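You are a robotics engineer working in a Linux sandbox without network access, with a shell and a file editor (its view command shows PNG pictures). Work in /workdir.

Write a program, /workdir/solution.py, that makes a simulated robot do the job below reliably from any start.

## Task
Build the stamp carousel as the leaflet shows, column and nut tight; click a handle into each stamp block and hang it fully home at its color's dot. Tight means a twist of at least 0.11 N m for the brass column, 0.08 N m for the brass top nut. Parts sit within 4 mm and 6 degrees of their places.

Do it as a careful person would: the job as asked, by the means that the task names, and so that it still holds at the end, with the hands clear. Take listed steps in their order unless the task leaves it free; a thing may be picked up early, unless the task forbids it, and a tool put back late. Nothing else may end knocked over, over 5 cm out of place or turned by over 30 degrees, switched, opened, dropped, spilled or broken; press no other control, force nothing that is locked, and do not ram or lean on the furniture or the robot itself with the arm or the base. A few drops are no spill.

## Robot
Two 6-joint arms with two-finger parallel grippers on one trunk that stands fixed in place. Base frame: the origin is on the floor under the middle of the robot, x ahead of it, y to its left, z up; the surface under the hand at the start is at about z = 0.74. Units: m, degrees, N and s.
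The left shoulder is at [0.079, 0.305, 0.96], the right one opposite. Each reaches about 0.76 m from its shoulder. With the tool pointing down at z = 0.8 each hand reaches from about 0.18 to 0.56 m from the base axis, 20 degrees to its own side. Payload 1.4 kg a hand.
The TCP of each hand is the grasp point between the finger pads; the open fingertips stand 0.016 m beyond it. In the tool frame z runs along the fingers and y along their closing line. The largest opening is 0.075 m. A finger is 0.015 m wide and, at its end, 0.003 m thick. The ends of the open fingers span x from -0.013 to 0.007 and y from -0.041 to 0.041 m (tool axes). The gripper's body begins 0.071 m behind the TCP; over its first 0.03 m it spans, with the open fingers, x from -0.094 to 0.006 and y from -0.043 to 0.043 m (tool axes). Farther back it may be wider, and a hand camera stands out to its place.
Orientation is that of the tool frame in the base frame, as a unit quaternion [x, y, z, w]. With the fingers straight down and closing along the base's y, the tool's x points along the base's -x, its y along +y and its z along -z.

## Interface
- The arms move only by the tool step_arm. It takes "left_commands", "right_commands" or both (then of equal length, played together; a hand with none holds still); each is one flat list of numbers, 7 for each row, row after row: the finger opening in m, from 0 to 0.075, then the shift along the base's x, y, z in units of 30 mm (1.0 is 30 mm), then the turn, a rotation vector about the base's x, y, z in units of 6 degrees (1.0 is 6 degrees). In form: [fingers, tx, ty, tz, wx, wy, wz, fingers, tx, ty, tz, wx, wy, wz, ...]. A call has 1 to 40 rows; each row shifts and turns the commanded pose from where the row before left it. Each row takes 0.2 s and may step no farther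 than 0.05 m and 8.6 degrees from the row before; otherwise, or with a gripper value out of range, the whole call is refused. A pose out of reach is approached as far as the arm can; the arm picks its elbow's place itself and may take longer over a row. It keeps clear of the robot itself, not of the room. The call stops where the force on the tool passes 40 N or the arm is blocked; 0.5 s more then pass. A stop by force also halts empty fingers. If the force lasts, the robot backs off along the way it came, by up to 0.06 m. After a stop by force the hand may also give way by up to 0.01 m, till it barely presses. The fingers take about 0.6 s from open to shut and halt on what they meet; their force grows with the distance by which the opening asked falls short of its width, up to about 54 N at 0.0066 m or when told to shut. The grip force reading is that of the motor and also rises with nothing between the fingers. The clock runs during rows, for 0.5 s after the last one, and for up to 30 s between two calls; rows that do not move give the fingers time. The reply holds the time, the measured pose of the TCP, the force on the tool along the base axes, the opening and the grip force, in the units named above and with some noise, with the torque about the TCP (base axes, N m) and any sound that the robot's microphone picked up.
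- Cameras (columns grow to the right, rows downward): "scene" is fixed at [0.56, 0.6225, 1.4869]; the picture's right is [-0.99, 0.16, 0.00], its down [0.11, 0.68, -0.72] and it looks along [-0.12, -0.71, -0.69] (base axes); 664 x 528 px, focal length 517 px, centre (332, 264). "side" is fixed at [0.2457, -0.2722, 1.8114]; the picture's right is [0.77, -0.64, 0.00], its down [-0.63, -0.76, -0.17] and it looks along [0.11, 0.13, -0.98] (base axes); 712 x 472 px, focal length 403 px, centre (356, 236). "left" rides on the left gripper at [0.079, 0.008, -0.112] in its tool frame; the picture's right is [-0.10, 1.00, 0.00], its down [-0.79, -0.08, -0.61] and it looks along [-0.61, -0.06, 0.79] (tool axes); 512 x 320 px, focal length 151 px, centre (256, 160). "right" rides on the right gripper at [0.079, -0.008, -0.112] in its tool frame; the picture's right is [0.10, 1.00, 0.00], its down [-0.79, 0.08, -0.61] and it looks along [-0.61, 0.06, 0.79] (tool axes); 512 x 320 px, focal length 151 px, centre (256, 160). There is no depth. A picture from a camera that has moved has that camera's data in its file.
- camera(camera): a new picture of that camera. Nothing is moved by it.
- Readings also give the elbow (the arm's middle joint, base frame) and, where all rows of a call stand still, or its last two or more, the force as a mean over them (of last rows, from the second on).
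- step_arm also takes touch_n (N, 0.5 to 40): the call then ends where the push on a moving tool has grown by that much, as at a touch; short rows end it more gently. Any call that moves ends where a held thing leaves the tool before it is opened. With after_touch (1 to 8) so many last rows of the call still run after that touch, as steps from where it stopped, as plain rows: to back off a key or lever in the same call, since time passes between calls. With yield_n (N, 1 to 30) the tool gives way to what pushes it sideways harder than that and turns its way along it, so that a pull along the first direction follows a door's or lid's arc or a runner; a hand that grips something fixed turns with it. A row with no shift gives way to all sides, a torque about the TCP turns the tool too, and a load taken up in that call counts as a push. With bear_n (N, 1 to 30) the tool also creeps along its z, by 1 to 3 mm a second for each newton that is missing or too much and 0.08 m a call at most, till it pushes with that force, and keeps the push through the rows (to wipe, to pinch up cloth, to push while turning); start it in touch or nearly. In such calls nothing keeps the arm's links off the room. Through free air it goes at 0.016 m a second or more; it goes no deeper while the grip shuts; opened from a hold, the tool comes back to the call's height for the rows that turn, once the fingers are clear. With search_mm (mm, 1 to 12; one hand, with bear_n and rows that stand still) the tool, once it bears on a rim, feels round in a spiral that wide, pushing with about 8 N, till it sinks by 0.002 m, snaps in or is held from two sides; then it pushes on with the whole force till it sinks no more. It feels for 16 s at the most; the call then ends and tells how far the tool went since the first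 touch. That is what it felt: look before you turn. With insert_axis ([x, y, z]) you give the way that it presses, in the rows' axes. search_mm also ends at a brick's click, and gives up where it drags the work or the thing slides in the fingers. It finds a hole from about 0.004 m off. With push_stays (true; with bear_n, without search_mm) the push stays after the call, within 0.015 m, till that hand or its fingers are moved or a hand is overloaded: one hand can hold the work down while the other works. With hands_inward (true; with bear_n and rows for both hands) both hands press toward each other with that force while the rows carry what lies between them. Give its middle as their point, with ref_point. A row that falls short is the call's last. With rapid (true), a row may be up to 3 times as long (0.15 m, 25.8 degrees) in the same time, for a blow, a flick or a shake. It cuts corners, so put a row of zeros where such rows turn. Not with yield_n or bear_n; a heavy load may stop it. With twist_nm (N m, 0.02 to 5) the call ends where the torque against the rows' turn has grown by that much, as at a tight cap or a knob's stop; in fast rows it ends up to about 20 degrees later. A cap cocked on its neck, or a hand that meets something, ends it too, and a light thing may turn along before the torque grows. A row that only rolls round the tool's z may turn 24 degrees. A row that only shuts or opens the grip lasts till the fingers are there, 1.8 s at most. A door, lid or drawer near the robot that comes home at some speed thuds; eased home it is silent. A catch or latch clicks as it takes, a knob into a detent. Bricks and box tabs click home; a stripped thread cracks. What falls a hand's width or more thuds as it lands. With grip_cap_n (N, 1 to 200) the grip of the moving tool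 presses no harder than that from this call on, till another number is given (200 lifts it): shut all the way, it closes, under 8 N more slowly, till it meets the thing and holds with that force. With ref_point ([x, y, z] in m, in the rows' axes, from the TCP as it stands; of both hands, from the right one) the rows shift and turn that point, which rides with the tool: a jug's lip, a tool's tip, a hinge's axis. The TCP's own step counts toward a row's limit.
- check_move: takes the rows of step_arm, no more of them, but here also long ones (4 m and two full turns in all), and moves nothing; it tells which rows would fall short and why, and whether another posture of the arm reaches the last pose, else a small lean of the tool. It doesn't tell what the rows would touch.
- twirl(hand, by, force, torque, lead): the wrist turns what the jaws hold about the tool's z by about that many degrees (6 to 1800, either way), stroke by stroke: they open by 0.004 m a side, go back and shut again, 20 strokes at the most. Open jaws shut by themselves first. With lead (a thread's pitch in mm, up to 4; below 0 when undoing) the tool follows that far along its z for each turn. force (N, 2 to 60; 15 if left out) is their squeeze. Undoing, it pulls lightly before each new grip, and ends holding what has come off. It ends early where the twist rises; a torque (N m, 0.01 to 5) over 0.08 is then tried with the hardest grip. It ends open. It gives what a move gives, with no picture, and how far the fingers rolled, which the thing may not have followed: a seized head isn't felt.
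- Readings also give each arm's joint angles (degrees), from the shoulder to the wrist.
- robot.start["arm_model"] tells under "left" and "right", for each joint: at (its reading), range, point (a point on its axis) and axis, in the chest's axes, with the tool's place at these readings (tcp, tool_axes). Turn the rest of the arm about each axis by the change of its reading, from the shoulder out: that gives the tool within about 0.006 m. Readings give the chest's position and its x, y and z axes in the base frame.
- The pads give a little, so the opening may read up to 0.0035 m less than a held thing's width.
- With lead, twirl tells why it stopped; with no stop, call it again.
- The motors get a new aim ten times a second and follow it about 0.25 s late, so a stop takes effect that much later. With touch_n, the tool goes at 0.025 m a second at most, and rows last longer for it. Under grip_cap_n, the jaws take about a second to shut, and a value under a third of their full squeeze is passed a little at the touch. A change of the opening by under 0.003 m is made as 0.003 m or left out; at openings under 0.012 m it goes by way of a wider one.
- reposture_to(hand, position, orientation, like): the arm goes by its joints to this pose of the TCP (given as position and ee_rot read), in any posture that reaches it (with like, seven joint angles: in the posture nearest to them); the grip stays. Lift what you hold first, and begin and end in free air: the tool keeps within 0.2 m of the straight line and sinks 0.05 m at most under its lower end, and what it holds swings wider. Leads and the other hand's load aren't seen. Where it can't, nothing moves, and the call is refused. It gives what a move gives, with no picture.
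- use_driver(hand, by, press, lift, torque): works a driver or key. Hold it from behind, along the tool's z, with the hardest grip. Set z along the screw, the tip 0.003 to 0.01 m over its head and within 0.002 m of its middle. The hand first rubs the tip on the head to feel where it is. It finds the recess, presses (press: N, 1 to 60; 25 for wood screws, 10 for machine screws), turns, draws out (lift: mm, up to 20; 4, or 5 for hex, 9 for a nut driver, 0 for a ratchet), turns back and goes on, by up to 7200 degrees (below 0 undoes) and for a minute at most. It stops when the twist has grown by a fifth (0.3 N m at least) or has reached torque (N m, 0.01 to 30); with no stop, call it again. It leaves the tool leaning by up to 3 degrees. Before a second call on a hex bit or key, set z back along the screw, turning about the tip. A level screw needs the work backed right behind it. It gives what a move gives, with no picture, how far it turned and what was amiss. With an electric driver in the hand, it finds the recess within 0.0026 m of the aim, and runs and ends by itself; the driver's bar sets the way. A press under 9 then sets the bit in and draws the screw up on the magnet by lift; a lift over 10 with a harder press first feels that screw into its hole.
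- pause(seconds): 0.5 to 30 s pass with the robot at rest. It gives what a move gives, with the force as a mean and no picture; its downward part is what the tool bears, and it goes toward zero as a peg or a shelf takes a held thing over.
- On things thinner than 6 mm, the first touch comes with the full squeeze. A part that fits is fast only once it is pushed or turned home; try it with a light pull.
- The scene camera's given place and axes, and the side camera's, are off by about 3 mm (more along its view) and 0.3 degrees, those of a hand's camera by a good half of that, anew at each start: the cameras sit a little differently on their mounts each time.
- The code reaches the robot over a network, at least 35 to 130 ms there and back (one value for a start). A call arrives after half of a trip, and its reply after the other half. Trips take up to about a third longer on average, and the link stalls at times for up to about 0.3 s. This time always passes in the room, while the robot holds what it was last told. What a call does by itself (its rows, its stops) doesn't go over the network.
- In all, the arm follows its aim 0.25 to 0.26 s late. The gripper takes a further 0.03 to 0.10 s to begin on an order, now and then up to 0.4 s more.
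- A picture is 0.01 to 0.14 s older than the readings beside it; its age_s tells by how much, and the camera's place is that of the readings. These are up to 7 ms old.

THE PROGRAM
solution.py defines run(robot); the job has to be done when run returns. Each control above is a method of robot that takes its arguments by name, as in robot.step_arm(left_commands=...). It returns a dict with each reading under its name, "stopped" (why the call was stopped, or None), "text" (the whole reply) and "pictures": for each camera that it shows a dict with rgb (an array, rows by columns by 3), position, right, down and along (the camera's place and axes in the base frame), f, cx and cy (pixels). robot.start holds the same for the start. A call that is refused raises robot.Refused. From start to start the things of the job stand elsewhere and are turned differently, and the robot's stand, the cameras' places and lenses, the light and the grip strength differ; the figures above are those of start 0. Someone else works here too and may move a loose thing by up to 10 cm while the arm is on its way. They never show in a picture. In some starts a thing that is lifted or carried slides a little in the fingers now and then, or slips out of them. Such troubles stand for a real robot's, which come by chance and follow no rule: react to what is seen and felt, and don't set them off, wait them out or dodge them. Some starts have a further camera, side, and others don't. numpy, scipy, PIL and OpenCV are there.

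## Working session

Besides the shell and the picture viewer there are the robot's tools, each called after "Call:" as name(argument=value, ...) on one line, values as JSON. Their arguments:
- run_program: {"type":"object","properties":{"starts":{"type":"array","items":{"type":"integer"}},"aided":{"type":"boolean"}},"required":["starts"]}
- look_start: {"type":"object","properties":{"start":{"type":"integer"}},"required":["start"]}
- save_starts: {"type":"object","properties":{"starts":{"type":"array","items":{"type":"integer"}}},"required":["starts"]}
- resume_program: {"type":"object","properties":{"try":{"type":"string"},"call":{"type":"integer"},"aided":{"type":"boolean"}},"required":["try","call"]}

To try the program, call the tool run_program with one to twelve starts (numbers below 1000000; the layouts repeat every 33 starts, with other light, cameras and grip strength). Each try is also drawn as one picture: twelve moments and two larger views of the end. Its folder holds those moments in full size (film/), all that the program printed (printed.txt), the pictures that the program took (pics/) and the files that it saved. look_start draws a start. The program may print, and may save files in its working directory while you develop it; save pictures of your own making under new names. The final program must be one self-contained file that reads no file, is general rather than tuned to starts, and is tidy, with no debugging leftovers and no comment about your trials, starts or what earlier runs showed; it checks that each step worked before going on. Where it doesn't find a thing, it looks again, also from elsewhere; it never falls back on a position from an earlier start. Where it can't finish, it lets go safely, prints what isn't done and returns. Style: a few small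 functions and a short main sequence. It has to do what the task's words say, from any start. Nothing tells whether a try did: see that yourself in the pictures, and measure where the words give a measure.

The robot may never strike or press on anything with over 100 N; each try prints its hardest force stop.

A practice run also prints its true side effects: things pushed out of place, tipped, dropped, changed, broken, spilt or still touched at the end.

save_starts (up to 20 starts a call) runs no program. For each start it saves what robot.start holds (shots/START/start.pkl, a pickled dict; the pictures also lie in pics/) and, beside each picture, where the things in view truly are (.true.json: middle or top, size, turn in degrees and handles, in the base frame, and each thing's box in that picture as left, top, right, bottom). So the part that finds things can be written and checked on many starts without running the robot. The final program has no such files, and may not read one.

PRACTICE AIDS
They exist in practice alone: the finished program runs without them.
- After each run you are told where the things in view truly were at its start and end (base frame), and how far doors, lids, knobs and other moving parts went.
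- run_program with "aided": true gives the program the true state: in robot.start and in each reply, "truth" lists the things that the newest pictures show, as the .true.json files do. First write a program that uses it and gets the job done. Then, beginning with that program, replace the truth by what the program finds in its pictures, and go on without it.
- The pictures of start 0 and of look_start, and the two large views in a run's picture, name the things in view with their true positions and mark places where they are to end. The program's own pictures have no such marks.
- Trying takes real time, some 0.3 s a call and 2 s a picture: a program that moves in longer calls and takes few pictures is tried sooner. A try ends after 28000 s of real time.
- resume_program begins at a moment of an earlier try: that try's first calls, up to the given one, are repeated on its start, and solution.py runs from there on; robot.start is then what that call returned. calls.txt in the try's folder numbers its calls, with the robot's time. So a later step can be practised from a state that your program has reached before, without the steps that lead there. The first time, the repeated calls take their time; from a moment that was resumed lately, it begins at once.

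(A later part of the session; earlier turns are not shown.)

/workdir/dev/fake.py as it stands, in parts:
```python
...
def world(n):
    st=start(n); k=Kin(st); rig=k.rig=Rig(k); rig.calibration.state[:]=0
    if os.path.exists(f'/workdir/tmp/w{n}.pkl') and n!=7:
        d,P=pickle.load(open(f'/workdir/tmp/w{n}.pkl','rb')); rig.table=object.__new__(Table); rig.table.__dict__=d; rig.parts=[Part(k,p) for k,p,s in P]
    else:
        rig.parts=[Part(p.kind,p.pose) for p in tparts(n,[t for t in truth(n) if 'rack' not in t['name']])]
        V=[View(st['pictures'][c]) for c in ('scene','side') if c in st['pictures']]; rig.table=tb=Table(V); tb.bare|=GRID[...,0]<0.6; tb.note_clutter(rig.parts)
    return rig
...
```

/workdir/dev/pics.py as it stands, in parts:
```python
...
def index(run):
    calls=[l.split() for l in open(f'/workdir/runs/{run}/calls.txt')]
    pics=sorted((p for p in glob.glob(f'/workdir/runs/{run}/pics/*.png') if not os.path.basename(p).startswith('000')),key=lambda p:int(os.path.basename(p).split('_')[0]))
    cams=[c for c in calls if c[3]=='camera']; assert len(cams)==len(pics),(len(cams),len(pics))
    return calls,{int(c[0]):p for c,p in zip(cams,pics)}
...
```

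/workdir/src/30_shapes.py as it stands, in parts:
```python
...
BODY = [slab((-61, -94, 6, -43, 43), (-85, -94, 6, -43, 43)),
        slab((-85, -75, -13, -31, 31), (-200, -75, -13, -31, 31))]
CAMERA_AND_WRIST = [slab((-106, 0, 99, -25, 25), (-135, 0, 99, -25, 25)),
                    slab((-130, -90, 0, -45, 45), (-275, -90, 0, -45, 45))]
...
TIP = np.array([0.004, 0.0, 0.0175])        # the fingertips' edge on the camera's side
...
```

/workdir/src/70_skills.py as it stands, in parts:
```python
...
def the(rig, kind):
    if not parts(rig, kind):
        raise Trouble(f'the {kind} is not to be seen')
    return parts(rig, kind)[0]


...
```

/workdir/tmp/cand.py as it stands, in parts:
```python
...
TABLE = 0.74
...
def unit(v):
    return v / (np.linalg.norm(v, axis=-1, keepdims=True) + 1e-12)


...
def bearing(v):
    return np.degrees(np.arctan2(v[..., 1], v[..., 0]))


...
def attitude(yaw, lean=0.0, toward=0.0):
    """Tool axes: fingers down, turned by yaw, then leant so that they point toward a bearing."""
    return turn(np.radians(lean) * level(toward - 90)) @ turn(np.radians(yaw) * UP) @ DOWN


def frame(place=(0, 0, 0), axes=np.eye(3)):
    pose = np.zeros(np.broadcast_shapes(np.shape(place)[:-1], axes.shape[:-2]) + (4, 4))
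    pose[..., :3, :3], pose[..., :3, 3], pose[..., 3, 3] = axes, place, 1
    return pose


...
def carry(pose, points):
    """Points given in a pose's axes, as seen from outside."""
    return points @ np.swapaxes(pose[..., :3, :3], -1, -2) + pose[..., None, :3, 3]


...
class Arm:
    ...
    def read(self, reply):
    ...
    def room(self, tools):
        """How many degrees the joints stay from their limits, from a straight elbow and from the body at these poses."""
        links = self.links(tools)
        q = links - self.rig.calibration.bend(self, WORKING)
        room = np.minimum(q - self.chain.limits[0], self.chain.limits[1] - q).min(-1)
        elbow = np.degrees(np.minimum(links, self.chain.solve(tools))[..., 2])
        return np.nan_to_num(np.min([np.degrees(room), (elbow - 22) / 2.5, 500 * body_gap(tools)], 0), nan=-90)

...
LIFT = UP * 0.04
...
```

View /workdir/tmp/n1.png

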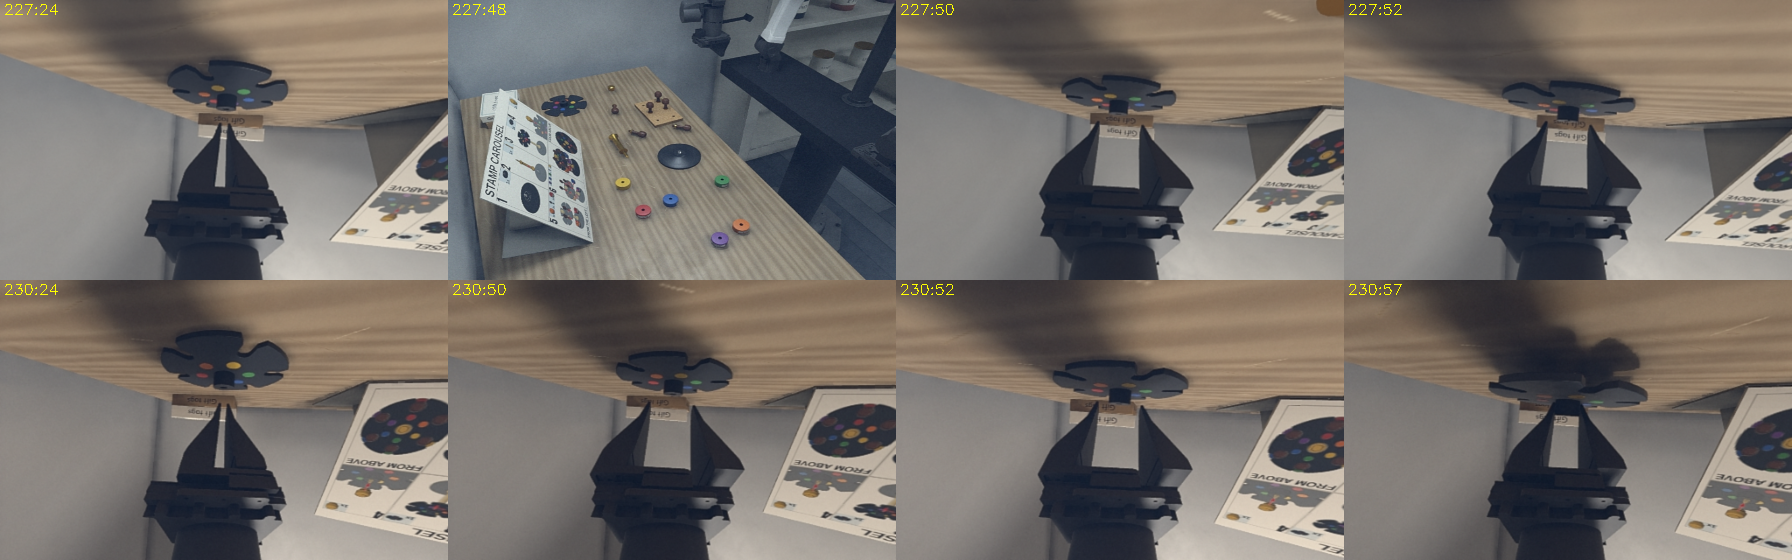

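View /workdir/runs/040_start227/film.png

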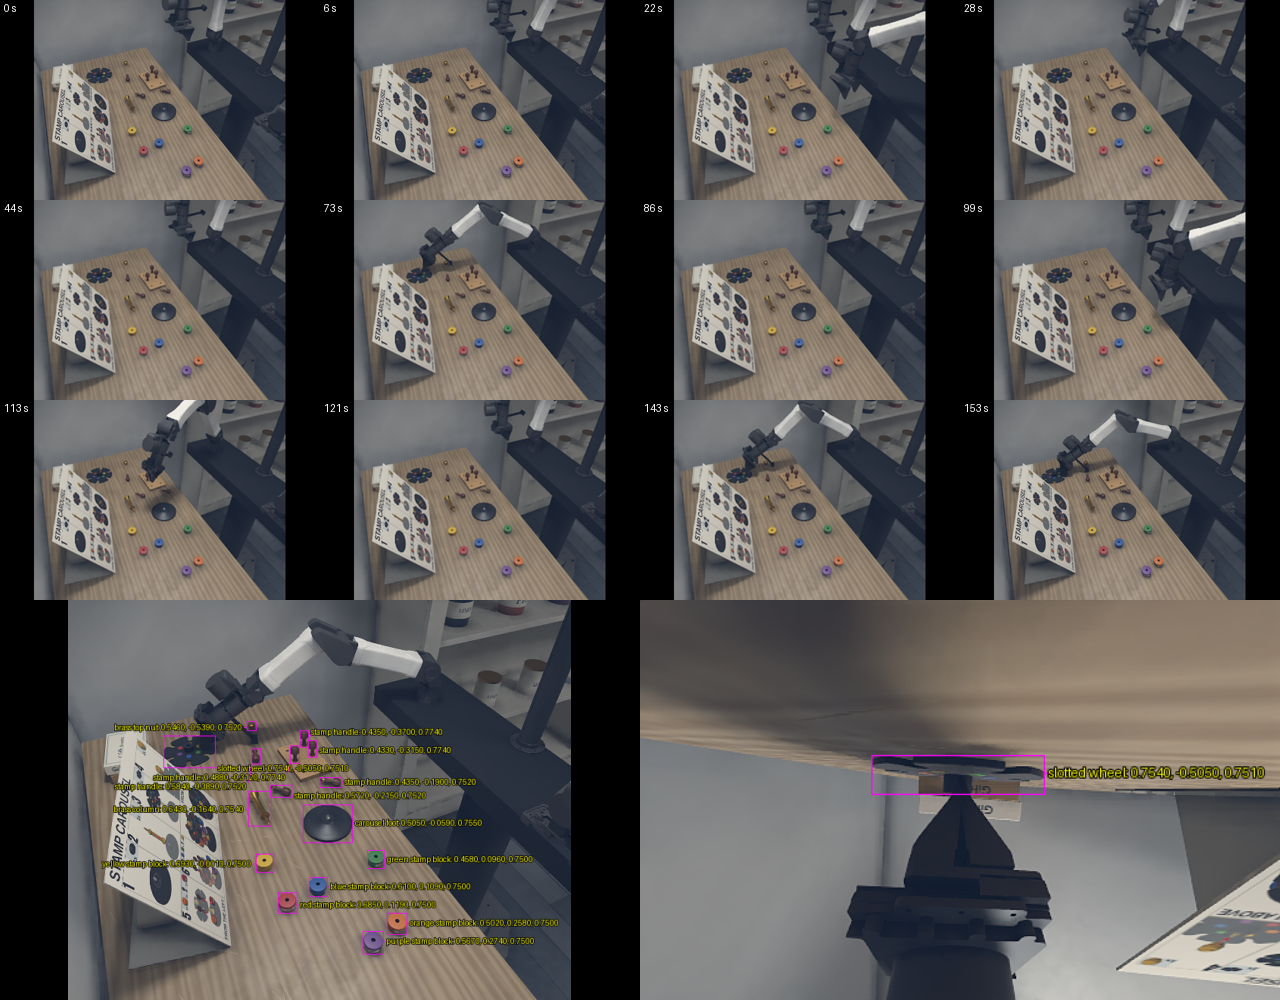

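```bash
cd /workdir && cat final.sh && ls old | tail -20 && diff -r old/src_run039 src
```

```text
#!/bin/sh
cat src/[0-8]*.py | grep -v "^ *\(note\|show\)(" | sed "s/; note('TROUBLE', trouble)//" > ${1:-solution.py}
final_036.py
final_038.py
final_039.py
harness.py
src1
src_1237
src_1401
src_1515
src_before_D
src_run030
src_run031
src_run032
src_run034
src_run035
src_run036
src_run038
src_run039
diff -r old/src_run039/30_shapes.py src/30_shapes.py
172a173
> TIP = np.array([0.004, 0.0, 0.0175])        # the fingertips' edge on the camera's side
diff -r old/src_run039/70_skills.py src/70_skills.py
118a119
> STRADDLE = 0.006        # the opening with which the fingertips ride on a round part
202a204,243
> def dragging(arm, part):
>     """The pose in which a hand best sets its fingertips on a far part, and the way to drag that part nearer."""
>     out, cloud, tips = unit((part.middle - arm.chain.root) * [1, 1, 0]), others_than(arm.rig, part), hand(STRADDLE)
>     lengthwise, shares = axis(part.pose), np.linspace(0.1, 0.9, 9)[:, None]
>     if abs(lengthwise[2]) < 0.5:
>         places = carry(part.pose, UP * shares * part.shape.height) + 0.003 * out
>     else:
>         places = part.middle - (0.3 + 0.35 * shares) * part.shape.radius * out
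>     tops = [at_height(place, part.surface[norm((part.surface - place)[:, :2]) < 0.008, 2].max(initial=TABLE)) for place in places]
>     tools = np.array([frame(top, attitude(toward, lean, toward)) @ frame(-TIP)
>                       for top, lean, toward in product(tops, range(35, 57, 3), bearing(out) + np.array([0, -15, 15]))])
>     room = np.minimum(arm.room(tools), arm.room(frame(LIFT) @ tools))
>     costs = np.where(room > 0, (np.maximum(12 - room, 0) / 4) ** 2 + 60 * norm(carry(tools, TIP[None])[:, 0] - part.middle), np.inf)
>     digs = lambda tool: 1000 * max(-0.001 - tips.gap(carry(inverse(tool), part.surface)).min(), 0)
>     i = cheapest(costs, lambda i, _: crowding(clearance(arm.rig, tips, tools[i], cloud)) + digs(tools[i]), 30)[1]
>     if i is None:
>         raise Trouble(f'the {part.kind} is out of reach')
>     inward = -lengthwise * (lengthwise @ out) if abs(lengthwise @ out) > 0.6 else -out      # so that it does not roll
>     drags = 0.06 * level(bearing(inward) + np.array([0, -15, 15, -30, 30]))
>     gaps = np.minimum(clearance(arm.rig, part.shape, frame(drags + UP * 0.004) @ part.pose, cloud),
>                       clearance(arm.rig, tips, frame(drags) @ tools[i], cloud))
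>     return tools[i], drags[np.minimum(gaps, 0.003).argmax()]
> 
> 
> def draw_nearer(arm, part):
>     """Presses the fingertips on a part that lies too far out to be gripped, and drags it over the table."""
>     (tool, way), planned, arm.opening = dragging(arm, part), part.middle, STRADDLE
>     travel(arm, frame(LIFT) @ tool)
>     part.missed = True
>     measure(arm.rig, part, [arm.look()])
>     reach(arm, frame(part.middle - planned + UP * 0.005) @ tool, 0.002, TIP, 0.007)
>     arm.line(frame(part.middle - planned) @ tool, 0.002)
>     arm.press(-8 * UP)
>     show(arm, 'pressing')
>     arm.line(frame(way) @ arm.pose(), 0.004)
>     show(arm, 'dragged')
>     arm.press(0 * UP)
>     back_off(arm, LIFT)
> 
> 
239a281,283
>     nearest = min(rig.arms, key=lambda arm: norm(part.middle - arm.chain.root))
>     if not steps and norm((part.middle - nearest.chain.root)[:2]) > 0.55:
>         draw_nearer(nearest, part)      # for the next try
```

```bash
cd /workdir && cat tmp/far.py && cat tmp/hook.py
```

```text
src=open('/workdir/dev/fake.py').read(); exec(src[:src.index('for n in map(int')])
def lay(p,xy,h,t,yaw): p.pose=frame([*xy,TABLE+h/1000])@spin(yaw)@pitch(t)@frame(-UP*p.shape.middle)
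def test(rig,p):
    arm=min(rig.arms,key=lambda a:norm(p.middle-a.chain.root)); t=time.process_time()
    try:
        tool,way=dragging(arm,p); tip=carry(tool,TIP[None])[0]
        print(p.kind,p.middle,'span %.3f'%norm((p.middle-arm.chain.root)[:2]),'tip',tip,'lean %.0f room %.1f'%(angle(axis(tool),-UP),arm.room(tool)),'way',way,'%.1fs'%(time.process_time()-t),end=' ')
        rig.robot.step=''; draw_nearer(arm,p); park(rig); print('ok')
    except Trouble as e: print(p.kind,p.middle,e)
rig=world(29); w=the(rig,'wheel')
for xy in ([.729,-.494],[.749,-.503],[.77,-.51]): lay(w,xy,3,0,37); test(rig,w)
rig=world(32); c=the(rig,'column')
for yaw in (16,196,103): 
    a=level(yaw); lay(c,(np.array([.728,-.106,0])-a*0.0165)[:2],14,91.5,yaw); test(rig,c)
rig=world(0); h=parts(rig,'handle')[0]
for yaw in (-2,178,80):
    a=level(yaw); lay(h,(np.array([.765,-.481,0])+a*0.0175)[:2],12.3,90,yaw); test(rig,h)
for yaw in (-2,178,80):
    a=level(yaw); lay(h,(np.array([.735,-.471,0])+a*0.0175)[:2],12.3,90,yaw); test(rig,h)


def note(*a): print(*a)
def mm(v): return np.round(np.array(v) * 1000, 1)
def show(arm, tag=''): print('  ', tag, mm(carry(arm.pose(), TIP[None])[0]), 'lean %.0f' % angle(axis(arm.pose()), -UP), 'F', arm.force, 'w', arm.width)
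_run = run
def run(robot):
    if 'truth' not in robot.start:
        return _run(robot)
    rig = Rig(robot); survey(rig); rig.builder, rig.site = choose_site(rig)
    near = lambda p: min(rig.arms, key=lambda a: norm(p.middle - a.chain.root))
    span = lambda p: norm((p.middle - near(p).chain.root)[:2])
    wheel = the(rig, 'wheel'); far = span(wheel) > 0.67
    lying = sorted([p for p in parts(rig, 'handle') if abs(axis(p.pose)[2]) < 0.5], key=span)
    for p in [wheel] if far else [the(rig, 'column'), *lying[-2:], wheel]:
        print(p.kind, mm(p.middle), 'axis', np.round(axis(p.pose), 2), 'span %.3f' % span(p))
        try: draw_nearer(near(p), p)
        except Trouble as e: print('  TROUBLE', e); bear(near(p))
    if far:
        try:
            free_hands(rig); survey(rig); wheel = the(rig, 'wheel'); print('refound', mm(wheel.middle), wheel.score)
            arm = fetch(rig, wheel, Goal(frame(rig.site + UP * 0.137) @ ROLLS, UP * 0.025, tilt=35) if 0 else where(wheel)); print('held', arm.width)
        except Trouble as e: print('  TROUBLE', e)
```

```bash
cd /workdir && cp old/final_039.py solution.py && sed -n 150,215p src/30_shapes.py && sed -n 110,330p src/70_skills.py
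```

```text
    def pass_to(self, arm):
        """Notes that a hand, or none, holds the part from now on."""
        pose = self.pose
        if self.holder:
            self.holder.load = None
        if arm:
            arm.load = self
        self.holder = arm
        self.pose = pose


def slab(*levels):
    """Corners of a convex piece of the hand, from levels (z, least x, most x, least y, most y) in mm."""
    return np.array([[x, y, z] for z, *box in levels for x in box[:2] for y in box[2:]]) / 1000


FINGER = [slab((17.5, -12, 4, 0, 3), (-2, -29, 5, 0, 9)),
          slab((-2, -29, 5, 0, 9), (-25, -55, 5, 0, 17), (-55, -85, 5, 0, 26), (-66, -85, 6, 0, 29))]
BODY = [slab((-61, -94, 6, -43, 43), (-85, -94, 6, -43, 43)),
        slab((-85, -75, -13, -31, 31), (-200, -75, -13, -31, 31))]
CAMERA_AND_WRIST = [slab((-106, 0, 99, -25, 25), (-135, 0, 99, -25, 25)),
                    slab((-130, -90, 0, -45, 45), (-275, -90, 0, -45, 45))]
PAD = np.array([-0.004, 0.0, 0.008])        # the middle of the finger pads
TIP = np.array([0.004, 0.0, 0.0175])        # the fingertips' edge on the camera's side


class Hand:
    """The solid of a hand in its tool axes."""

    def __init__(self, opening):
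        self.pieces = [(piece + [0, opening / 2, 0]) * [1, side, 1] for piece in FINGER for side in (1, -1)] + BODY
        hulls = [ConvexHull(piece) for piece in self.pieces + CAMERA_AND_WRIST]
        self.planes = [np.unique(hull.equations.round(5), axis=0) for hull in hulls]
        edges = [pair for hull in hulls for pair in hull.points[hull.simplices[:, :2]]]
        self.corners = np.vstack([hull.points for hull in hulls])
        points = [np.linspace(a, b, int(norm(b - a) / 0.012) + 2) for a, b in edges] + [self.corners]
        self.surface = np.unique(np.vstack(points).round(4), axis=0)

    def gap(self, local):
        """Roughly the distance from points to the hand, up to 4 cm."""
        gaps = np.full(local.shape[:-1], 0.04)
        near = (np.abs(local - [0, 0, -0.13]) < [0.14, 0.11, 0.19]).all(-1)
        gaps[near] = np.min([(planes[:, :3] @ local[near].T + planes[:, 3:]).max(0) for planes in self.planes], 0)
        return np.minimum(gaps, 0.04)


@lru_cache(maxsize=None)
def whole_millimetre_hand(millimetres):
    return Hand(millimetres / 1000)


def hand(opening):
    return whole_millimetre_hand(round(opening * 1000))
    """Corrects a part's pose by close pictures.  What a hand holds is known by feel to be there."""
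    large = part.shape.radius > 0.05 and not part.built
    if not measured(rig, part, views, 0.3 if large else 0.13) and not part.holder and (large or part.score < least):
        raise Trouble(f'the {part.kind} is not where it should be')


# ---------------------------------------------------------------- taking parts up and putting them down

WEIGHT = {'foot': 11.5, 'column': 2.1, 'wheel': 1.0, 'nut': 0.8}
STRADDLE = 0.006        # the opening with which the fingertips ride on a round part


def park(rig):
    for arm in sorted(rig.arms, key=lambda arm: bool(arm.load)):
        if not arm.parked():
            swing_over(arm, arm.joints(arm.home))


def reach(arm, tool, within=0.001, tip=PAD, step=0.01):
    """Moves straight to a pose and makes sure that the pads, or the tip of an upright load, are there."""
    arm.line(tool, step)
    if not arm.settle(tool, within, tip, axis(tool) if tip is PAD else UP):
        raise Trouble(f'something is in the way of the {arm.name} hand')


def close(arm, width, force=200):
    arm.grip(0, force)
    if not -0.004 < arm.width - width < 0.002:
        raise Trouble(f'the {arm.name} hand missed its hold')


def grasp(arm, part, hold, tool, looks=True):
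    """Closes the hand on a part, measuring it twice on the way."""
    mount, arm.hold, arm.opening = inverse(tool) @ part.pose, hold, hold.opening
    travel(arm, tool @ BACK)
    part.missed = True
    for share, within, least in ((0.5, 0.003, 0.11), (0, 0.001, 0.02)):      # at the last it lies in the hand's shadow
        if looks:
            measure(arm.rig, part, [eye.look() for eye in (arm, part.holder) if eye], least)
        reach(arm, part.pose @ inverse(mount) @ frame(spot(BACK) * share), within, step=0.007)
    close(arm, hold.width, hold.force)
    part.pass_to(arm)
    part.missed = False
    across, lengthwise = spot(part.mount, hold.height) * [0, 1, 0], axis(part.mount)
    part.mount = nudged(part.mount, np.r_[-across, rotvec(swing(lengthwise, lengthwise * [1, 0, 1]))], hold.height)


def back_off(arm, way):
    """Moves the hand along a way, as far as the arm allows."""
    poses = [frame(way * share) @ arm.pose() for share in (1, 0.7, 0.4)]
    for pose in [pose for pose in poses if arm.room(pose) > -3][:1]:
        try:
            arm.line(pose, 0.01)
        except Trouble as trouble:
            if 'reach' not in str(trouble):
                raise


def withdraw(arm):
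    """Opens the hand and draws it back along its fingers."""
    arm.press(0 * UP)
    if arm.load:
        arm.load.pass_to(None)
    arm.grip(max(arm.hold.opening, arm.opening))
    back_off(arm, -0.05 * axis(arm.pose()))


def bear(arm):
    """Lets the hand exert just the force that carries its load."""
    arm.press(UP * WEIGHT.get(arm.load and arm.load.kind, 0.0))


def lift(arm):
    lifted = frame(LIFT) @ arm.pose()
    bear(arm)
    arm.line(lifted, 0.008)
    measured(arm.rig, arm.load, [arm.look()])


def pick(arm, part, hold):
    grasp(arm, part, hold, tool_for(arm, part, hold.mount, hold.opening, where(part)))
    lift(arm)


def hand_over(part, hold):
    giver = part.holder
    gives, takes = meeting(part, hold)
    travel(giver, gives)
    grasp(giver.other, part, hold, giver.pose() @ inverse(gives) @ takes)
    withdraw(giver)
    bear(part.holder)
    back_off(part.holder, -0.05 * axis(part.holder.pose()))


def dragging(arm, part):
    """The pose in which a hand best sets its fingertips on a far part, and the way to drag that part nearer."""
    out, cloud, tips = unit((part.middle - arm.chain.root) * [1, 1, 0]), others_than(arm.rig, part), hand(STRADDLE)
    lengthwise, shares = axis(part.pose), np.linspace(0.1, 0.9, 9)[:, None]
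    if abs(lengthwise[2]) < 0.5:
        places = carry(part.pose, UP * shares * part.shape.height) + 0.003 * out
    else:
        places = part.middle - (0.3 + 0.35 * shares) * part.shape.radius * out
    tops = [at_height(place, part.surface[norm((part.surface - place)[:, :2]) < 0.008, 2].max(initial=TABLE)) for place in places]
    tools = np.array([frame(top, attitude(toward, lean, toward)) @ frame(-TIP)
                      for top, lean, toward in product(tops, range(35, 57, 3), bearing(out) + np.array([0, -15, 15]))])
    room = np.minimum(arm.room(tools), arm.room(frame(LIFT) @ tools))
    costs = np.where(room > 0, (np.maximum(12 - room, 0) / 4) ** 2 + 60 * norm(carry(tools, TIP[None])[:, 0] - part.middle), np.inf)
    digs = lambda tool: 1000 * max(-0.001 - tips.gap(carry(inverse(tool), part.surface)).min(), 0)
    i = cheapest(costs, lambda i, _: crowding(clearance(arm.rig, tips, tools[i], cloud)) + digs(tools[i]), 30)[1]
    if i is None:
        raise Trouble(f'the {part.kind} is out of reach')
    inward = -lengthwise * (lengthwise @ out) if abs(lengthwise @ out) > 0.6 else -out      # so that it does not roll
    drags = 0.06 * level(bearing(inward) + np.array([0, -15, 15, -30, 30]))
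    gaps = np.minimum(clearance(arm.rig, part.shape, frame(drags + UP * 0.004) @ part.pose, cloud),
                      clearance(arm.rig, tips, frame(drags) @ tools[i], cloud))
    return tools[i], drags[np.minimum(gaps, 0.003).argmax()]


def draw_nearer(arm, part):
    """Presses the fingertips on a part that lies too far out to be gripped, and drags it over the table."""
    (tool, way), planned, arm.opening = dragging(arm, part), part.middle, STRADDLE
    travel(arm, frame(LIFT) @ tool)
    part.missed = True
    measure(arm.rig, part, [arm.look()])
    reach(arm, frame(part.middle - planned + UP * 0.005) @ tool, 0.002, TIP, 0.007)
    arm.line(frame(part.middle - planned) @ tool, 0.002)
    arm.press(-8 * UP)
    show(arm, 'pressing')
    arm.line(frame(way) @ arm.pose(), 0.004)
    show(arm, 'dragged')
    arm.press(0 * UP)
    back_off(arm, LIFT)


def take(part, steps):
    """Follows a route; returns the arm that then holds the part."""
    if not steps:
        raise Trouble(f'no hand can take the {part.kind} where it belongs')
    pick(steps[0][0], part, steps[0][1])
    if steps[1:]:
        hand_over(part, steps[1][1])
    return part.holder


def ease(arm, goal):
    """What it costs to have the held part at a goal."""
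    suits = arm in (goal.arms or arm.rig.arms) and abs(arm.hold.tilt) <= goal.tilt
    return best_tool(arm, arm.load.mount, arm.hold.opening, goal, others_than(arm.rig, arm.load))[0] if suits else np.inf


def empty_hands(rig):
    """Puts down what the hands hold, at handy places near by."""
    for arm in rig.arms:
        if arm.load:
            dislike = lambda places: remoteness([arm], places) + (norm((places - arm.load.middle)[:, :2]) / 0.08) ** 2
            put(arm, free_places(rig, arm.load, dislike))


def fetch(rig, part, goal):
    """Gets a part into a hand that can bring it to a goal, if need be by way of a handier place."""
    if part.holder and ease(part.holder, goal) < 9:
        return part.holder
    empty_hands(rig)
    cost, steps = route(rig, part, goal)
    for bearable in (9, 29):
        if cost > bearable:
            detours = [detour(rig, part, goal, arms) for arms in (rig.arms, [rig.left], [rig.right])]
            total, first_steps, nearer = min(detours, key=lambda entry: entry[0])
            if total < cost or first_steps and not steps:
                put(take(part, first_steps), nearer)
                cost, steps = route(rig, part, goal)
    nearest = min(rig.arms, key=lambda arm: norm(part.middle - arm.chain.root))
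    if not steps and norm((part.middle - nearest.chain.root)[:2]) > 0.55:
        draw_nearer(nearest, part)      # for the next try
    return take(part, steps)


def bring(arm, goal):
    """Carries the held part to where its way to the goal begins; returns the part's pose at the goal."""
    part = arm.load
    tool = tool_for(arm, part, part.mount, arm.hold.opening, goal)
    travel(arm, frame(goal.way) @ tool)
    return tool @ part.mount


def put(arm, goal):
    """Sets the held part down on the table; from a little above it if the fingertips would get there first."""
    part, over = arm.load, UP * (0.0 if ease(arm, goal) < 15 else 0.006)
    pose = bring(arm, Goal(frame(over) @ goal.poses, costs=goal.costs))
    measured(arm.rig, part, [arm.look()])
    reach(arm, frame(UP * 0.006) @ pose @ inverse(part.mount), 0.003)
    arm.line(frame(-UP * 0.001) @ pose @ inverse(part.mount), 0.003)
    shift = (part.middle - spot(pose, part.shape.middle)) * [1, 1, 0]
    withdraw(arm)
    part.pose = frame(shift - over) @ pose
    if not part.missed:
        measure(arm.rig, part, [arm.look()])


def move(rig, part, goal):
    put(fetch(rig, part, goal), goal)


# ---------------------------------------------------------------- fitting parts together

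TIGHT = 0.2     # N m on the wrist at rest, well over its friction and over what is asked for
OFFSETS = np.array([[x, y, 0] for x, y in product(np.linspace(-0.006, 0.006, 31), repeat=2)])


def on_top(part, height, **demands):
    """The goal of standing on a part's axis."""
    return Goal(frame(spot(part.pose, height)) @ ROLLS, UP * 0.025, **demands)


def peck(arm, tool, carrying, above):
    """Sets the held part down from so far above a pose of the hand, and presses lightly."""
    if norm(arm.push - carrying):
        arm.follow(arm.straight(frame(UP * 0.002) @ arm.pose()), carrying)
        arm.line(frame(UP * (spot(tool) - spot(arm.pose()) + above)) @ arm.pose(), 0.004)
    reach(arm, frame(UP * above) @ tool, above / 5, spot(arm.load.mount), 0.004)
    arm.line(frame(-UP * 0.002) @ tool, 0.002)
```

```bash
cd /workdir && ls; ls -dt */* | head -20; time python tmp/far.py
```

```text
dev
final.sh
mk.sh
old
pics
runs
shots
solution.py
src
start0
tmp
tmp/n1.png
runs/040_start230
runs/040_start225
runs/040_start233
runs/040_start228
runs/040_start227
tmp/hook.py
src/70_skills.py
tmp/edit6.py
tmp/far.py
src/30_shapes.py
tmp/edit5.py
tmp/n3.png
runs/039_start231
runs/039_start228
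runs/039_start232
runs/039_start226
runs/039_start224
runs/039_start225
runs/039_start233
wheel [ 0.729 -0.494  0.743] span 0.697 tip [ 0.705 -0.487  0.744] lean 50 room 12.8 way [-0.058  0.017  0.   ] 0.1s ok
wheel [ 0.749 -0.503  0.743] span 0.718 tip [ 0.717 -0.494  0.744] lean 53 room 10.1 way [-0.058  0.017  0.   ] 0.2s ok
wheel [ 0.77  -0.51   0.743] span 0.741 tip [ 0.725 -0.497  0.744] lean 53 room 9.2 way [-0.058  0.017  0.   ] 0.1s ok
column [ 0.712 -0.111  0.754] span 0.679 tip [ 0.708 -0.112  0.763] lean 53 room 13.0 way [-0.058 -0.017 -0.   ] 0.0s ok
column [ 0.744 -0.101  0.754] span 0.712 tip [ 0.731 -0.105  0.762] lean 56 room 10.9 way [-0.042 -0.043 -0.   ] 0.0s ok
column [ 0.732 -0.122  0.754] span 0.695 tip [ 0.734 -0.117  0.762] lean 56 room 11.0 way [-0.043 -0.042 -0.   ] 0.0s ok
handle [ 0.782 -0.482  0.752] span 0.745 tip [ 0.744 -0.481  0.76 ] lean 56 room 7.8 way [-0.06   0.002  0.   ] 0.0s ok
handle [ 0.748 -0.48   0.752] span 0.711 tip [ 0.744 -0.481  0.764] lean 56 room 7.8 way [-0.06   0.002  0.   ] 0.0s ok
handle [ 0.768 -0.464  0.752] the handle is out of reach
handle [ 0.752 -0.472  0.752] span 0.713 tip [ 0.738 -0.472  0.764] lean 56 room 10.6 way [-0.06   0.002  0.   ] 0.1s ok
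handle [ 0.718 -0.47   0.752] span 0.679 tip [ 0.72  -0.471  0.764] lean 53 room 12.7 way [-0.06   0.002  0.   ] 0.0s ok
handle [ 0.738 -0.454  0.752] span 0.695 tip [ 0.741 -0.454  0.764] lean 56 room 10.9 way [-0.059  0.013  0.   ] 0.0s ok
real	0m11.357s
user	0m10.498s
sys	0m0.745s
```

```bash
cd /workdir && cat runs/040_start227/printed.txt; cat runs/040_start230/printed.txt; sed -n 18,40p runs/040_start227/calls.txt | cut -c1-400; cat runs/040_start228/printed.txt | head -30
```

```text
wheel [ 729.2 -506.3  743.3] axis [ 0.01 -0.01  1.  ] span 0.700
  TROUBLE the right arm stopped: stopped in row 5 (right hand): the arm was blocked (hand on something outside); the commanded pose is now the measured one
refound [ 729.2 -503.8  744. ] 0.6975853951787739
  TROUBLE the right hand missed its hold
wheel [ 730.1 -485.8  743. ] axis [ 0.01 -0.01  1.  ] span 0.695
  TROUBLE the right arm stopped: stopped in row 5 (right hand): the arm was blocked (hand on something outside); the commanded pose is now the measured one
refound [ 732.1 -486.5  743. ] 0.6183248705493292
held 0.0273
18 36.2 s camera
19 39.6 s step_arm
20 39.7 s camera
21 43.7 s step_arm
22 44.5 s camera
23 73.1 s step_arm
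24 73.2 s camera
25 75.6 s step_arm
26 77.1 s step_arm
27 79.2 s step_arm
28 80.8 s step_arm
29 85.5 s step_arm
30 88.0 s step_arm
31 88.1 s camera
32 91.3 s step_arm
33 91.5 s camera
34 94.6 s step_arm
35 94.7 s camera
36 99.5 s step_arm
37 99.6 s camera
38 103.6 s step_arm
39 105.7 s step_arm
40 105.8 s camera
column [ 496.3 -265.4  754.1] axis [ 0.99  0.11 -0.03] span 0.438
   pressing [ 490.7 -265.3  761.6] lean 35 F [-1.6 -0.9  9.2] w 0.0057
   dragged [ 450.3 -293.5  762.3] lean 37 F [2.7 2.  4.7] w 0.006
handle [ 385.2 -277.2  752.2] axis [-0.12 -0.99 -0.  ] span 0.326
   pressing [ 389.2 -272.6  762.8] lean 50 F [1.3 0.6 5.8] w 0.0057
  TROUBLE the right arm stopped: out of reach
handle [ 432.4 -392.7  752.5] axis [ 0.06 -1.    0.01] span 0.384
   pressing [ 439.1 -393.8  764.6] lean 50 F [-0.1 -0.4  7.7] w 0.0057
   dragged [ 367.5 -351.9  744.2] lean 44 F [ 1.7 -2.   1.1] w 0.006
wheel [ 567.9 -434.8  743.4] axis [ 0.01 -0.01  1.  ] span 0.525
   pressing [ 544.2 -425.8  744. ] lean 35 F [-0.6  0.6  9.2] w 0.0057
   dragged [ 507.8 -393.3  745.2] lean 37 F [ 1.7 -2.6  5.1] w 0.0057
```

```bash
cd /workdir && cat > tmp/far2.py <<'E'
src=open('/workdir/dev/fake.py').read(); exec(src[:src.index('for n in map(int')])
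rig=world(29); arm=rig.right
mid=np.array([.729,-.494,TABLE+0.004]); out=unit((mid-arm.chain.root)*[1,1,0])
print(the(rig,'wheel').shape.radius)
for back in (0.024,0.035,0.045,0.055,0.062):
    row=[]
    for lean in range(32,57,3):
        tool=frame(mid-back*out,attitude(bearing(out),lean,bearing(out)))@frame(-TIP)
        row.append('%d:%5.1f'%(lean,min(arm.room(tool),arm.room(frame(LIFT)@tool))))
    print(back,*row)
for lean in range(32,57,3):
    tool=frame(mid,attitude(bearing(out),lean,bearing(out)))@frame(-TIP)
    print(lean,[round(1000*(carry(tool,p)[:,2].min()-TABLE),1) for p in CAMERA_AND_WRIST+BODY])
E
python tmp/far2.py; grep -n "def room" -A16 src/*.py; grep -n "wheel" src/30_shapes.py
```

```text
0.076
0.024 32:-90.0 35:-90.0 38:-90.0 41:-90.0 44:  3.9 47:  8.9 50: 12.3 53: 14.9 56: 16.9
0.035 32:-90.0 35:-90.0 38:-90.0 41:  3.1 44:  8.6 47: 12.2 50: 15.0 53: 17.3 56: 19.1
0.045 32:-90.0 35:-90.0 38:  1.0 41:  7.7 44: 11.6 47: 14.6 50: 17.1 53: 19.2 56: 20.9
0.055 32:-90.0 35:-90.0 38:  6.7 41: 11.0 44: 14.2 47: 16.8 50: 19.1 53: 21.0 56: 22.6
0.062 32:-90.0 35:  3.8 38:  9.2 41: 12.9 44: 15.8 47: 18.3 50: 20.4 53: 22.2 56: 23.7
32 [np.float64(58.4), np.float64(131.2), np.float64(69.5), np.float64(99.9)]
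35 [np.float64(50.7), np.float64(127.1), np.float64(67.2), np.float64(97.7)]
38 [np.float64(42.8), np.float64(122.7), np.float64(64.6), np.float64(95.2)]
41 [np.float64(34.9), np.float64(117.9), np.float64(61.9), np.float64(92.5)]
44 [np.float64(26.8), np.float64(112.9), np.float64(59.1), np.float64(89.5)]
47 [np.float64(18.7), np.float64(107.5), np.float64(56.1), np.float64(86.3)]
50 [np.float64(10.6), np.float64(101.9), np.float64(52.9), np.float64(82.9)]
53 [np.float64(2.5), np.float64(96.0), np.float64(49.6), np.float64(79.3)]
56 [np.float64(-5.7), np.float64(89.8), np.float64(46.2), np.float64(75.4)]
src/20_arm.py:73:    def room(self, tools):
src/20_arm.py-74-        """How many degrees the joints stay from their limits, from a straight elbow and from the body at these poses."""
src/20_arm.py-75-        links = self.links(tools)
src/20_arm.py-76-        q = links - self.rig.calibration.bend(self, WORKING)
src/20_arm.py-77-        room = np.minimum(q - self.chain.limits[0], self.chain.limits[1] - q).min(-1)
src/20_arm.py-78-        elbow = np.degrees(np.minimum(links, self.chain.solve(tools))[..., 2])
src/20_arm.py-79-        return np.nan_to_num(np.min([np.degrees(room), (elbow - 22) / 2.5, 500 * body_gap(tools)], 0), nan=-90)
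src/20_arm.py-80-
src/20_arm.py-81-    def straight(self, goal, step=0.02):
src/20_arm.py-82-        """Motor angles along a straight line to a pose."""
src/20_arm.py-83-        start, turns = self.pose(), np.degrees(np.abs(self.joints(goal) - self.q)) / [2, 1.5, 2, 3, 4, 5]
src/20_arm.py-84-        change = difference(goal, start)
src/20_arm.py-85-        return [self.joints(nudged(start, change * share)) for share in eased(int(max(norm(change[:3]) / step, *turns)) + 2)]
src/20_arm.py-86-
src/20_arm.py-87-    def slack(self, q):
src/20_arm.py-88-        return SLACK[0] + SLACK[1] * np.abs(self.chain.load(q))
src/20_arm.py-89-
110:SLOT = {colour: -60 * i for i, colour in enumerate(COLOURS)}       # bearings on the wheel
113:    'wheel': Shape(['dark', (0, 0), (0, 76), (4, 76), (4, 13), (22, 13), (22, 4.3), (12, 4.3), (12, 0)], 3, [(3, 0)],
```

```bash
cd /workdir && cat src/8*.py | sed -n 1,260p
```

```text
# ---------------------------------------------------------------- the job

HOME = 0.055        # from the wheel's axis to a stamp that is home in its slot
SITE_ROOM = 0.125       # kept clear round the carousel's axis


def choose_site(rig):
    """The arm that is to turn the screws, and a place for the carousel where it can do that from straight above."""
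    foot = the(rig, 'foot')
    places = np.vstack([spot(foot.pose), GRID[::2, ::2].reshape(-1, 3)])
    edge, gap = on_map(rig.table.edge, places, 0.0), rig.table.gap(places)
    costs = 40 * np.maximum(0.11 - edge, 0) + 30 * np.maximum(0.2 - gap, 0) + 99 * ((edge < 0.07) | (gap < 0.08))
    costs[0] -= 2
    for part in rig.parts:
        if part is not foot and not part.holder:
            costs += (norm((places - part.middle)[:, :2]) < SITE_ROOM) * (1 if 'block' in part.kind else 3)
    spans = np.array([norm((places - arm.chain.root)[:, :2]) for arm in rig.arms])
    costs = costs + ((spans - 0.38) / 0.04) ** 2 + 99 * (spans > 0.425) + ((spans[::-1] - 0.56) / 0.04) ** 2
    side, index = np.unravel_index(costs.argmin(), costs.shape)
    return rig.arms[side], at_height(places[index], TABLE)


def stand_foot(rig):
    rig.builder, rig.site = choose_site(rig)
    foot = the(rig, 'foot')
    for part in rig.parts:
        if part is not foot and not part.holder and norm((part.middle - rig.site)[:2]) < SITE_ROOM:
            move(rig, part, free_places(rig, part, partial(remoteness, [rig.builder] if 'block' in part.kind else rig.arms)))
    if norm((foot.middle - rig.site)[:2]) > 0.005:
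        move(rig, foot, Goal(frame(rig.site) @ ROLLS))
    foot.pose = frame(at_height(foot.middle, TABLE))


def screw_on(rig, kind, base, top, sink, home, grip, turns):
    """Sets a part on the thread that ends at a height over a base, and tightens it."""
    part = the(rig, kind)
    if not part.built:
        seat(fetch(rig, part, on_top(base, top, arms=[rig.builder], tilt=0)), base, top, sink)
    tighten(rig.builder, part, base, home, grip, turns)


def fit_column(rig):
    if norm((the(rig, 'foot').middle - rig.site)[:2]) > 0.02:
        stand_foot(rig)
    screw_on(rig, 'column', the(rig, 'foot'), top=0.03, sink=0.005, home=0.02, grip=0.083, turns=4)


def wheel_is_down(rig, views):
    wheel, home = the(rig, 'wheel'), spot(the(rig, 'column').pose, 0.085)
    wheel.pose = frame(home) @ spin(bearing(wheel.pose[:3, 0]))
    return measured(rig, wheel, views, 0.3) and norm(spot(wheel.pose) - home) < 0.006


def fit_wheel(rig):
    """Threads the wheel on the spindle's tip, from where it slides down once it is let go."""
    wheel, column = the(rig, 'wheel'), the(rig, 'column')
    if not wheel.built:
        arm = fetch(rig, wheel, on_top(column, 0.117, tilt=35))
        seat(arm, column, 0.117, 0.008)
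        wheel.built = True
        withdraw(arm)
        wheel.sure = wheel_is_down(rig, [arm.look()])
    wheel.sure = wheel.built = wheel.sure or wheel_is_down(rig, look_everywhere(rig))
    if not wheel.sure:
        wheel.pose = frame(spot(column.pose, 0.108), wheel.pose[:3, :3])
        raise Trouble('the wheel does not slide down')


def thread_sign(pose, view):
    """How much darker than all round it the picture is where a nut in this pose has the hole of its thread."""
    places, bright = carry(pose, OFFSETS / 1.2), blur(view.tones[..., 2], 0.5)
    rim = lookup(bright, view.project(places[:, None] + 0.0058 * circle(12) @ pose[:3, :3].T))
    return (rim.min(1) - lookup(bright, view.project(places))).max()


def free_quarter(arm, part):
    """The yaw from which an upright hand is freest to give a part a quarter turn, or None if there is no room."""
    yaws = bearing(part.middle - arm.chain.root) + np.arange(90, -91, -15)
    tools, cloud = upright(part.middle, yaws), others_than(arm.rig, part)
    free = np.minimum(arm.room(tools) / 1000, [work_clearance(arm, 0.05, tool, 0 * UP, cloud) for tool in tools])
    worst, yaw = max((free[i:i + 7].min() - 1e-5 * abs(i - 3), yaws[i]) for i in range(7))
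    return yaw if worst > 0.004 else None


def find_thread(arm, nut):
    """Turns a nut that may have toppled before the hand's camera, quarter by quarter, to see which way its thread faces."""
    rig, signs, centre = arm.rig, [], frame(-UP * nut.shape.middle)
    nut.pose = frame(at_height(nut.middle, TABLE))
    if free_quarter(arm, nut) is None:
        move(rig, nut, free_places(rig, nut, lambda places: remoteness([arm], places) + 4 * (norm(places - rig.site) < 0.21)))
    yaw, arm.hold, arm.opening = free_quarter(arm, nut), holds('nut')[0], 0.05
    if yaw is None:
        raise Trouble('there is no room to turn the nut')
    travel(arm, upright(nut.middle, yaw) @ frame(spot(BACK) * 0.7))
    measure(rig, nut, [arm.look()])
    for _ in range(4):
        reach(arm, upright(nut.middle, yaw), 0.0015)
        close(arm, 0.0255)
        view, held = arm.look(), carry(arm.pose(), PAD[None])[0]
        if thread_sign(frame(held, swing(UP, -arm.pose()[:3, 0])) @ centre, view) > 0.22:
            nut.pose = frame(at_height(held, TABLE + 0.013), swing(UP, level(yaw))) @ centre
            break
        signs.append(thread_sign(frame(held) @ pitch(180) @ centre, view))
        roll(arm, upright(nut.middle, yaw), nut.middle, -90)
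        arm.grip(0.05)
        roll(arm, upright(nut.middle, yaw - 90), nut.middle, 90)
    else:
        nut.pose = frame(nut.middle) @ pitch(180 if np.median(signs) > 0.2 else 0) @ centre
    withdraw(arm)


def fit_nut(rig):
    nut = the(rig, 'nut')
    if 'nut' in rig.fumbled and not nut.built and angle(axis(nut.pose), UP) < 20:
        find_thread(rig.builder, nut)
    screw_on(rig, 'nut', the(rig, 'wheel'), top=0.0325, sink=0.003, home=0.0235, grip=0.0125, turns=6)


def join(rig, block, handle):
    """Lets go of a handle that has clicked into a block, and notes that the two have become a stamp."""
    stamp = Part(block.kind.replace('block', 'stamp'), frame(at_height((block.middle + spot(handle.pose)) / 2, TABLE)))
    arm = handle.holder
    handle.pass_to(None)
    rig.parts = [part for part in rig.parts if part not in (block, handle)] + [stamp]
    rig.stock.remove('handle')
    rig.stock[rig.stock.index(block.kind)] = stamp.kind
    withdraw(arm)


def unjoin(rig, stamp):
    """Notes that a stamp has lost its block."""
    rig.stock[rig.stock.index(stamp.kind)] = stamp.kind.replace('stamp', 'block')
    rig.stock.append('handle')
    stamp.kind, stamp.shape, stamp.mount = 'handle', SHAPES['handle'], stamp.mount @ frame(UP * 0.012)
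    stamp.built = False


def easiest_handle(rig, goal):
    """The cost of bringing a handle to a goal, and that handle."""
    costs = [(ease(handle.holder, goal) - 9 if handle.holder else route(rig, handle, goal)[0], handle)
             for handle in parts(rig, 'handle') or [the(rig, 'handle')]]
    return min(costs, key=lambda entry: entry[0])


def click_handle(colour, rig):
    block = the(rig, f'{colour} block')
    socket = lambda: on_top(block, 0.021, tilt=10)
    cost, handle = easiest_handle(rig, socket())
    remote = min(remoteness([arm], block.middle) for arm in rig.arms) > 1
    if remote or cost > 8 or block.holder or angle(axis(block.pose), UP) > 20:
        move(rig, block, free_places(rig, block, partial(remoteness, rig.arms)))
        cost, handle = easiest_handle(rig, socket())
    arm, rig.heard = fetch(rig, handle, socket()), ''
    seat(arm, block, 0.021, 0.0075)
    for force in (20, 28):
        arm.press(-force * UP)
        show(arm, 'pressed')
        if 'snap' in rig.heard:
            return join(rig, block, handle)
    handle.missed = True
    raise Trouble(f'the handle does not click into the {colour} block')


def slot(wheel, colour, radius, over=0.0):
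    """Where a stamp's bottom is in or before its slot, with its knob so far over the wheel."""
    return carry(wheel.pose, [level(SLOT[colour]) * radius + UP * (over - 0.0465)])[0]


def slot_goal(wheel, colour):
    return Goal(frame(slot(wheel, colour, HOME, 0.005)) @ ROLLS, slot(wheel, colour, HOME + 0.06) - slot(wheel, colour, HOME))


def line_up(stamp, wheel, colour):
    """Brings the held stamp upright to the mouth of its slot."""
    arm = stamp.holder
    for radius in (0.09, 0.078):
        views = [arm.look(), arm.rig.scene()]
        measure(arm.rig, stamp, views)
        measure(arm.rig, wheel, views)
        axes = swing(axis(stamp.pose), UP) @ stamp.pose[:3, :3]
        reach(arm, frame(slot(wheel, colour, radius, 0.007), axes) @ inverse(stamp.mount), 0.0012, spot(stamp.mount, 0.04))


def slide_in(stamp, place):
    """Pushes the held stamp to the end of its slot and lowers it; draws it out again if it catches on the way."""
    arm, inward, stamp.built = stamp.holder, unit(place(0) - place(1)), True
    arm.line(frame(place(HOME - 0.001, 0.006) - spot(stamp.pose)) @ arm.pose(), 0.003)
    arm.press(3 * inward)
    show(arm, 'down r %.1f' % (1000 * (place(0) - spot(stamp.pose, 0.04)) @ inward))
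    if (place(HOME) - spot(stamp.pose, 0.04)) @ inward < 0.005:
        arm.line(frame(UP * (place(HOME, 0.001) - spot(stamp.pose))) @ arm.pose(), 0.002)
    else:
        arm.press(0 * UP)
        reach(arm, frame(place(0.095, 0.007) - spot(stamp.pose)) @ arm.pose(), 0.003, step=0.004)
        stamp.built = False


def retake(rig, stamp):
    """Takes hold of a stamp that hangs in its slot."""
    hanging, choice = Goal(stamp.pose @ ROLLS, UP * 0.005), [hold for hold in holds(stamp.kind) if hold.height > 0.05]
    (_, hold), arm = min(((best_hold(arm, stamp, [hanging], choice, 30), arm) for arm in rig.arms), key=lambda entry: entry[0][0])
    if not hold:
        raise Trouble(f'no hand can take the {stamp.kind}')
    grasp(arm, stamp, hold, tool_for(arm, stamp, hold.mount, hold.opening, hanging), looks=False)


def check_hanging(rig, stamp, views):
    """Sees by its knob whether a stamp is home.  One that does not hang in its slot at all counts as lost."""
    wheel, colour = the(rig, 'wheel'), stamp.shape.material
    home = slot(wheel, colour, HOME)
    knob = Part('knob', frame(home))
    masked = sights(views, sample(knob), [part for part in rig.parts if part not in (stamp, wheel)])
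    places = frame([slot(wheel, colour, radius) for radius in np.arange(HOME, 0.075, 0.002)])
    start = places[agreement(knob.shape, places, masked).argmax()]
    stamp.pose, score = fit(knob.shape, start, masked, np.diag([0.002, 0.002, 0.0002, 0, 0, 0])[:3])
    stamp.sure = score > 0.2 and norm((spot(stamp.pose) - home)[:2]) < 0.0035
    if score <= 0.2:
        rig.parts.remove(stamp)
    note('   hanging', colour, '%.2f' % score, mm(spot(stamp.pose) - home), 'r %.1f' % (1000 * norm((stamp.middle - wheel.middle)[:2])))


def check_slots(rig, views):
    """Sees how the wheel is turned, and looks in their slots for the stamps that are lost or in doubt."""
    measured(rig, the(rig, 'wheel'), views, 0.3)
    for kind in [kind for kind in rig.stock if 'stamp' in kind and missing(rig, kind)]:
        rig.parts.append(Part(kind, frame()))
        the(rig, kind).built = True
    for stamp in stamps_at_work(rig):
        if stamp.built and not stamp.holder:
            check_hanging(rig, stamp, views)


def hang_stamp(colour, rig):
    if f'{colour} block' in rig.stock:
        click_handle(colour, rig)
    stamp, wheel = the(rig, f'{colour} stamp'), the(rig, 'wheel')
    if stamp.sure:
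        return
    if stamp.built:
        retake(rig, stamp)
    else:
        bring(fetch(rig, stamp, slot_goal(wheel, colour)), slot_goal(wheel, colour))
    arm = stamp.holder
    for _ in range(4):
        if not stamp.built:
            line_up(stamp, wheel, colour)
        slide_in(stamp, partial(slot, wheel, colour))
        if stamp.built:
            break
    else:
        raise Trouble(f'the {colour} stamp catches in its slot')
    withdraw(arm)
    views = [arm.look(), rig.scene()]
    measure(rig, wheel, views)
    check_hanging(rig, stamp, views)
    if not stamp.sure:
        raise Trouble(f'the {colour} stamp is not home')
```

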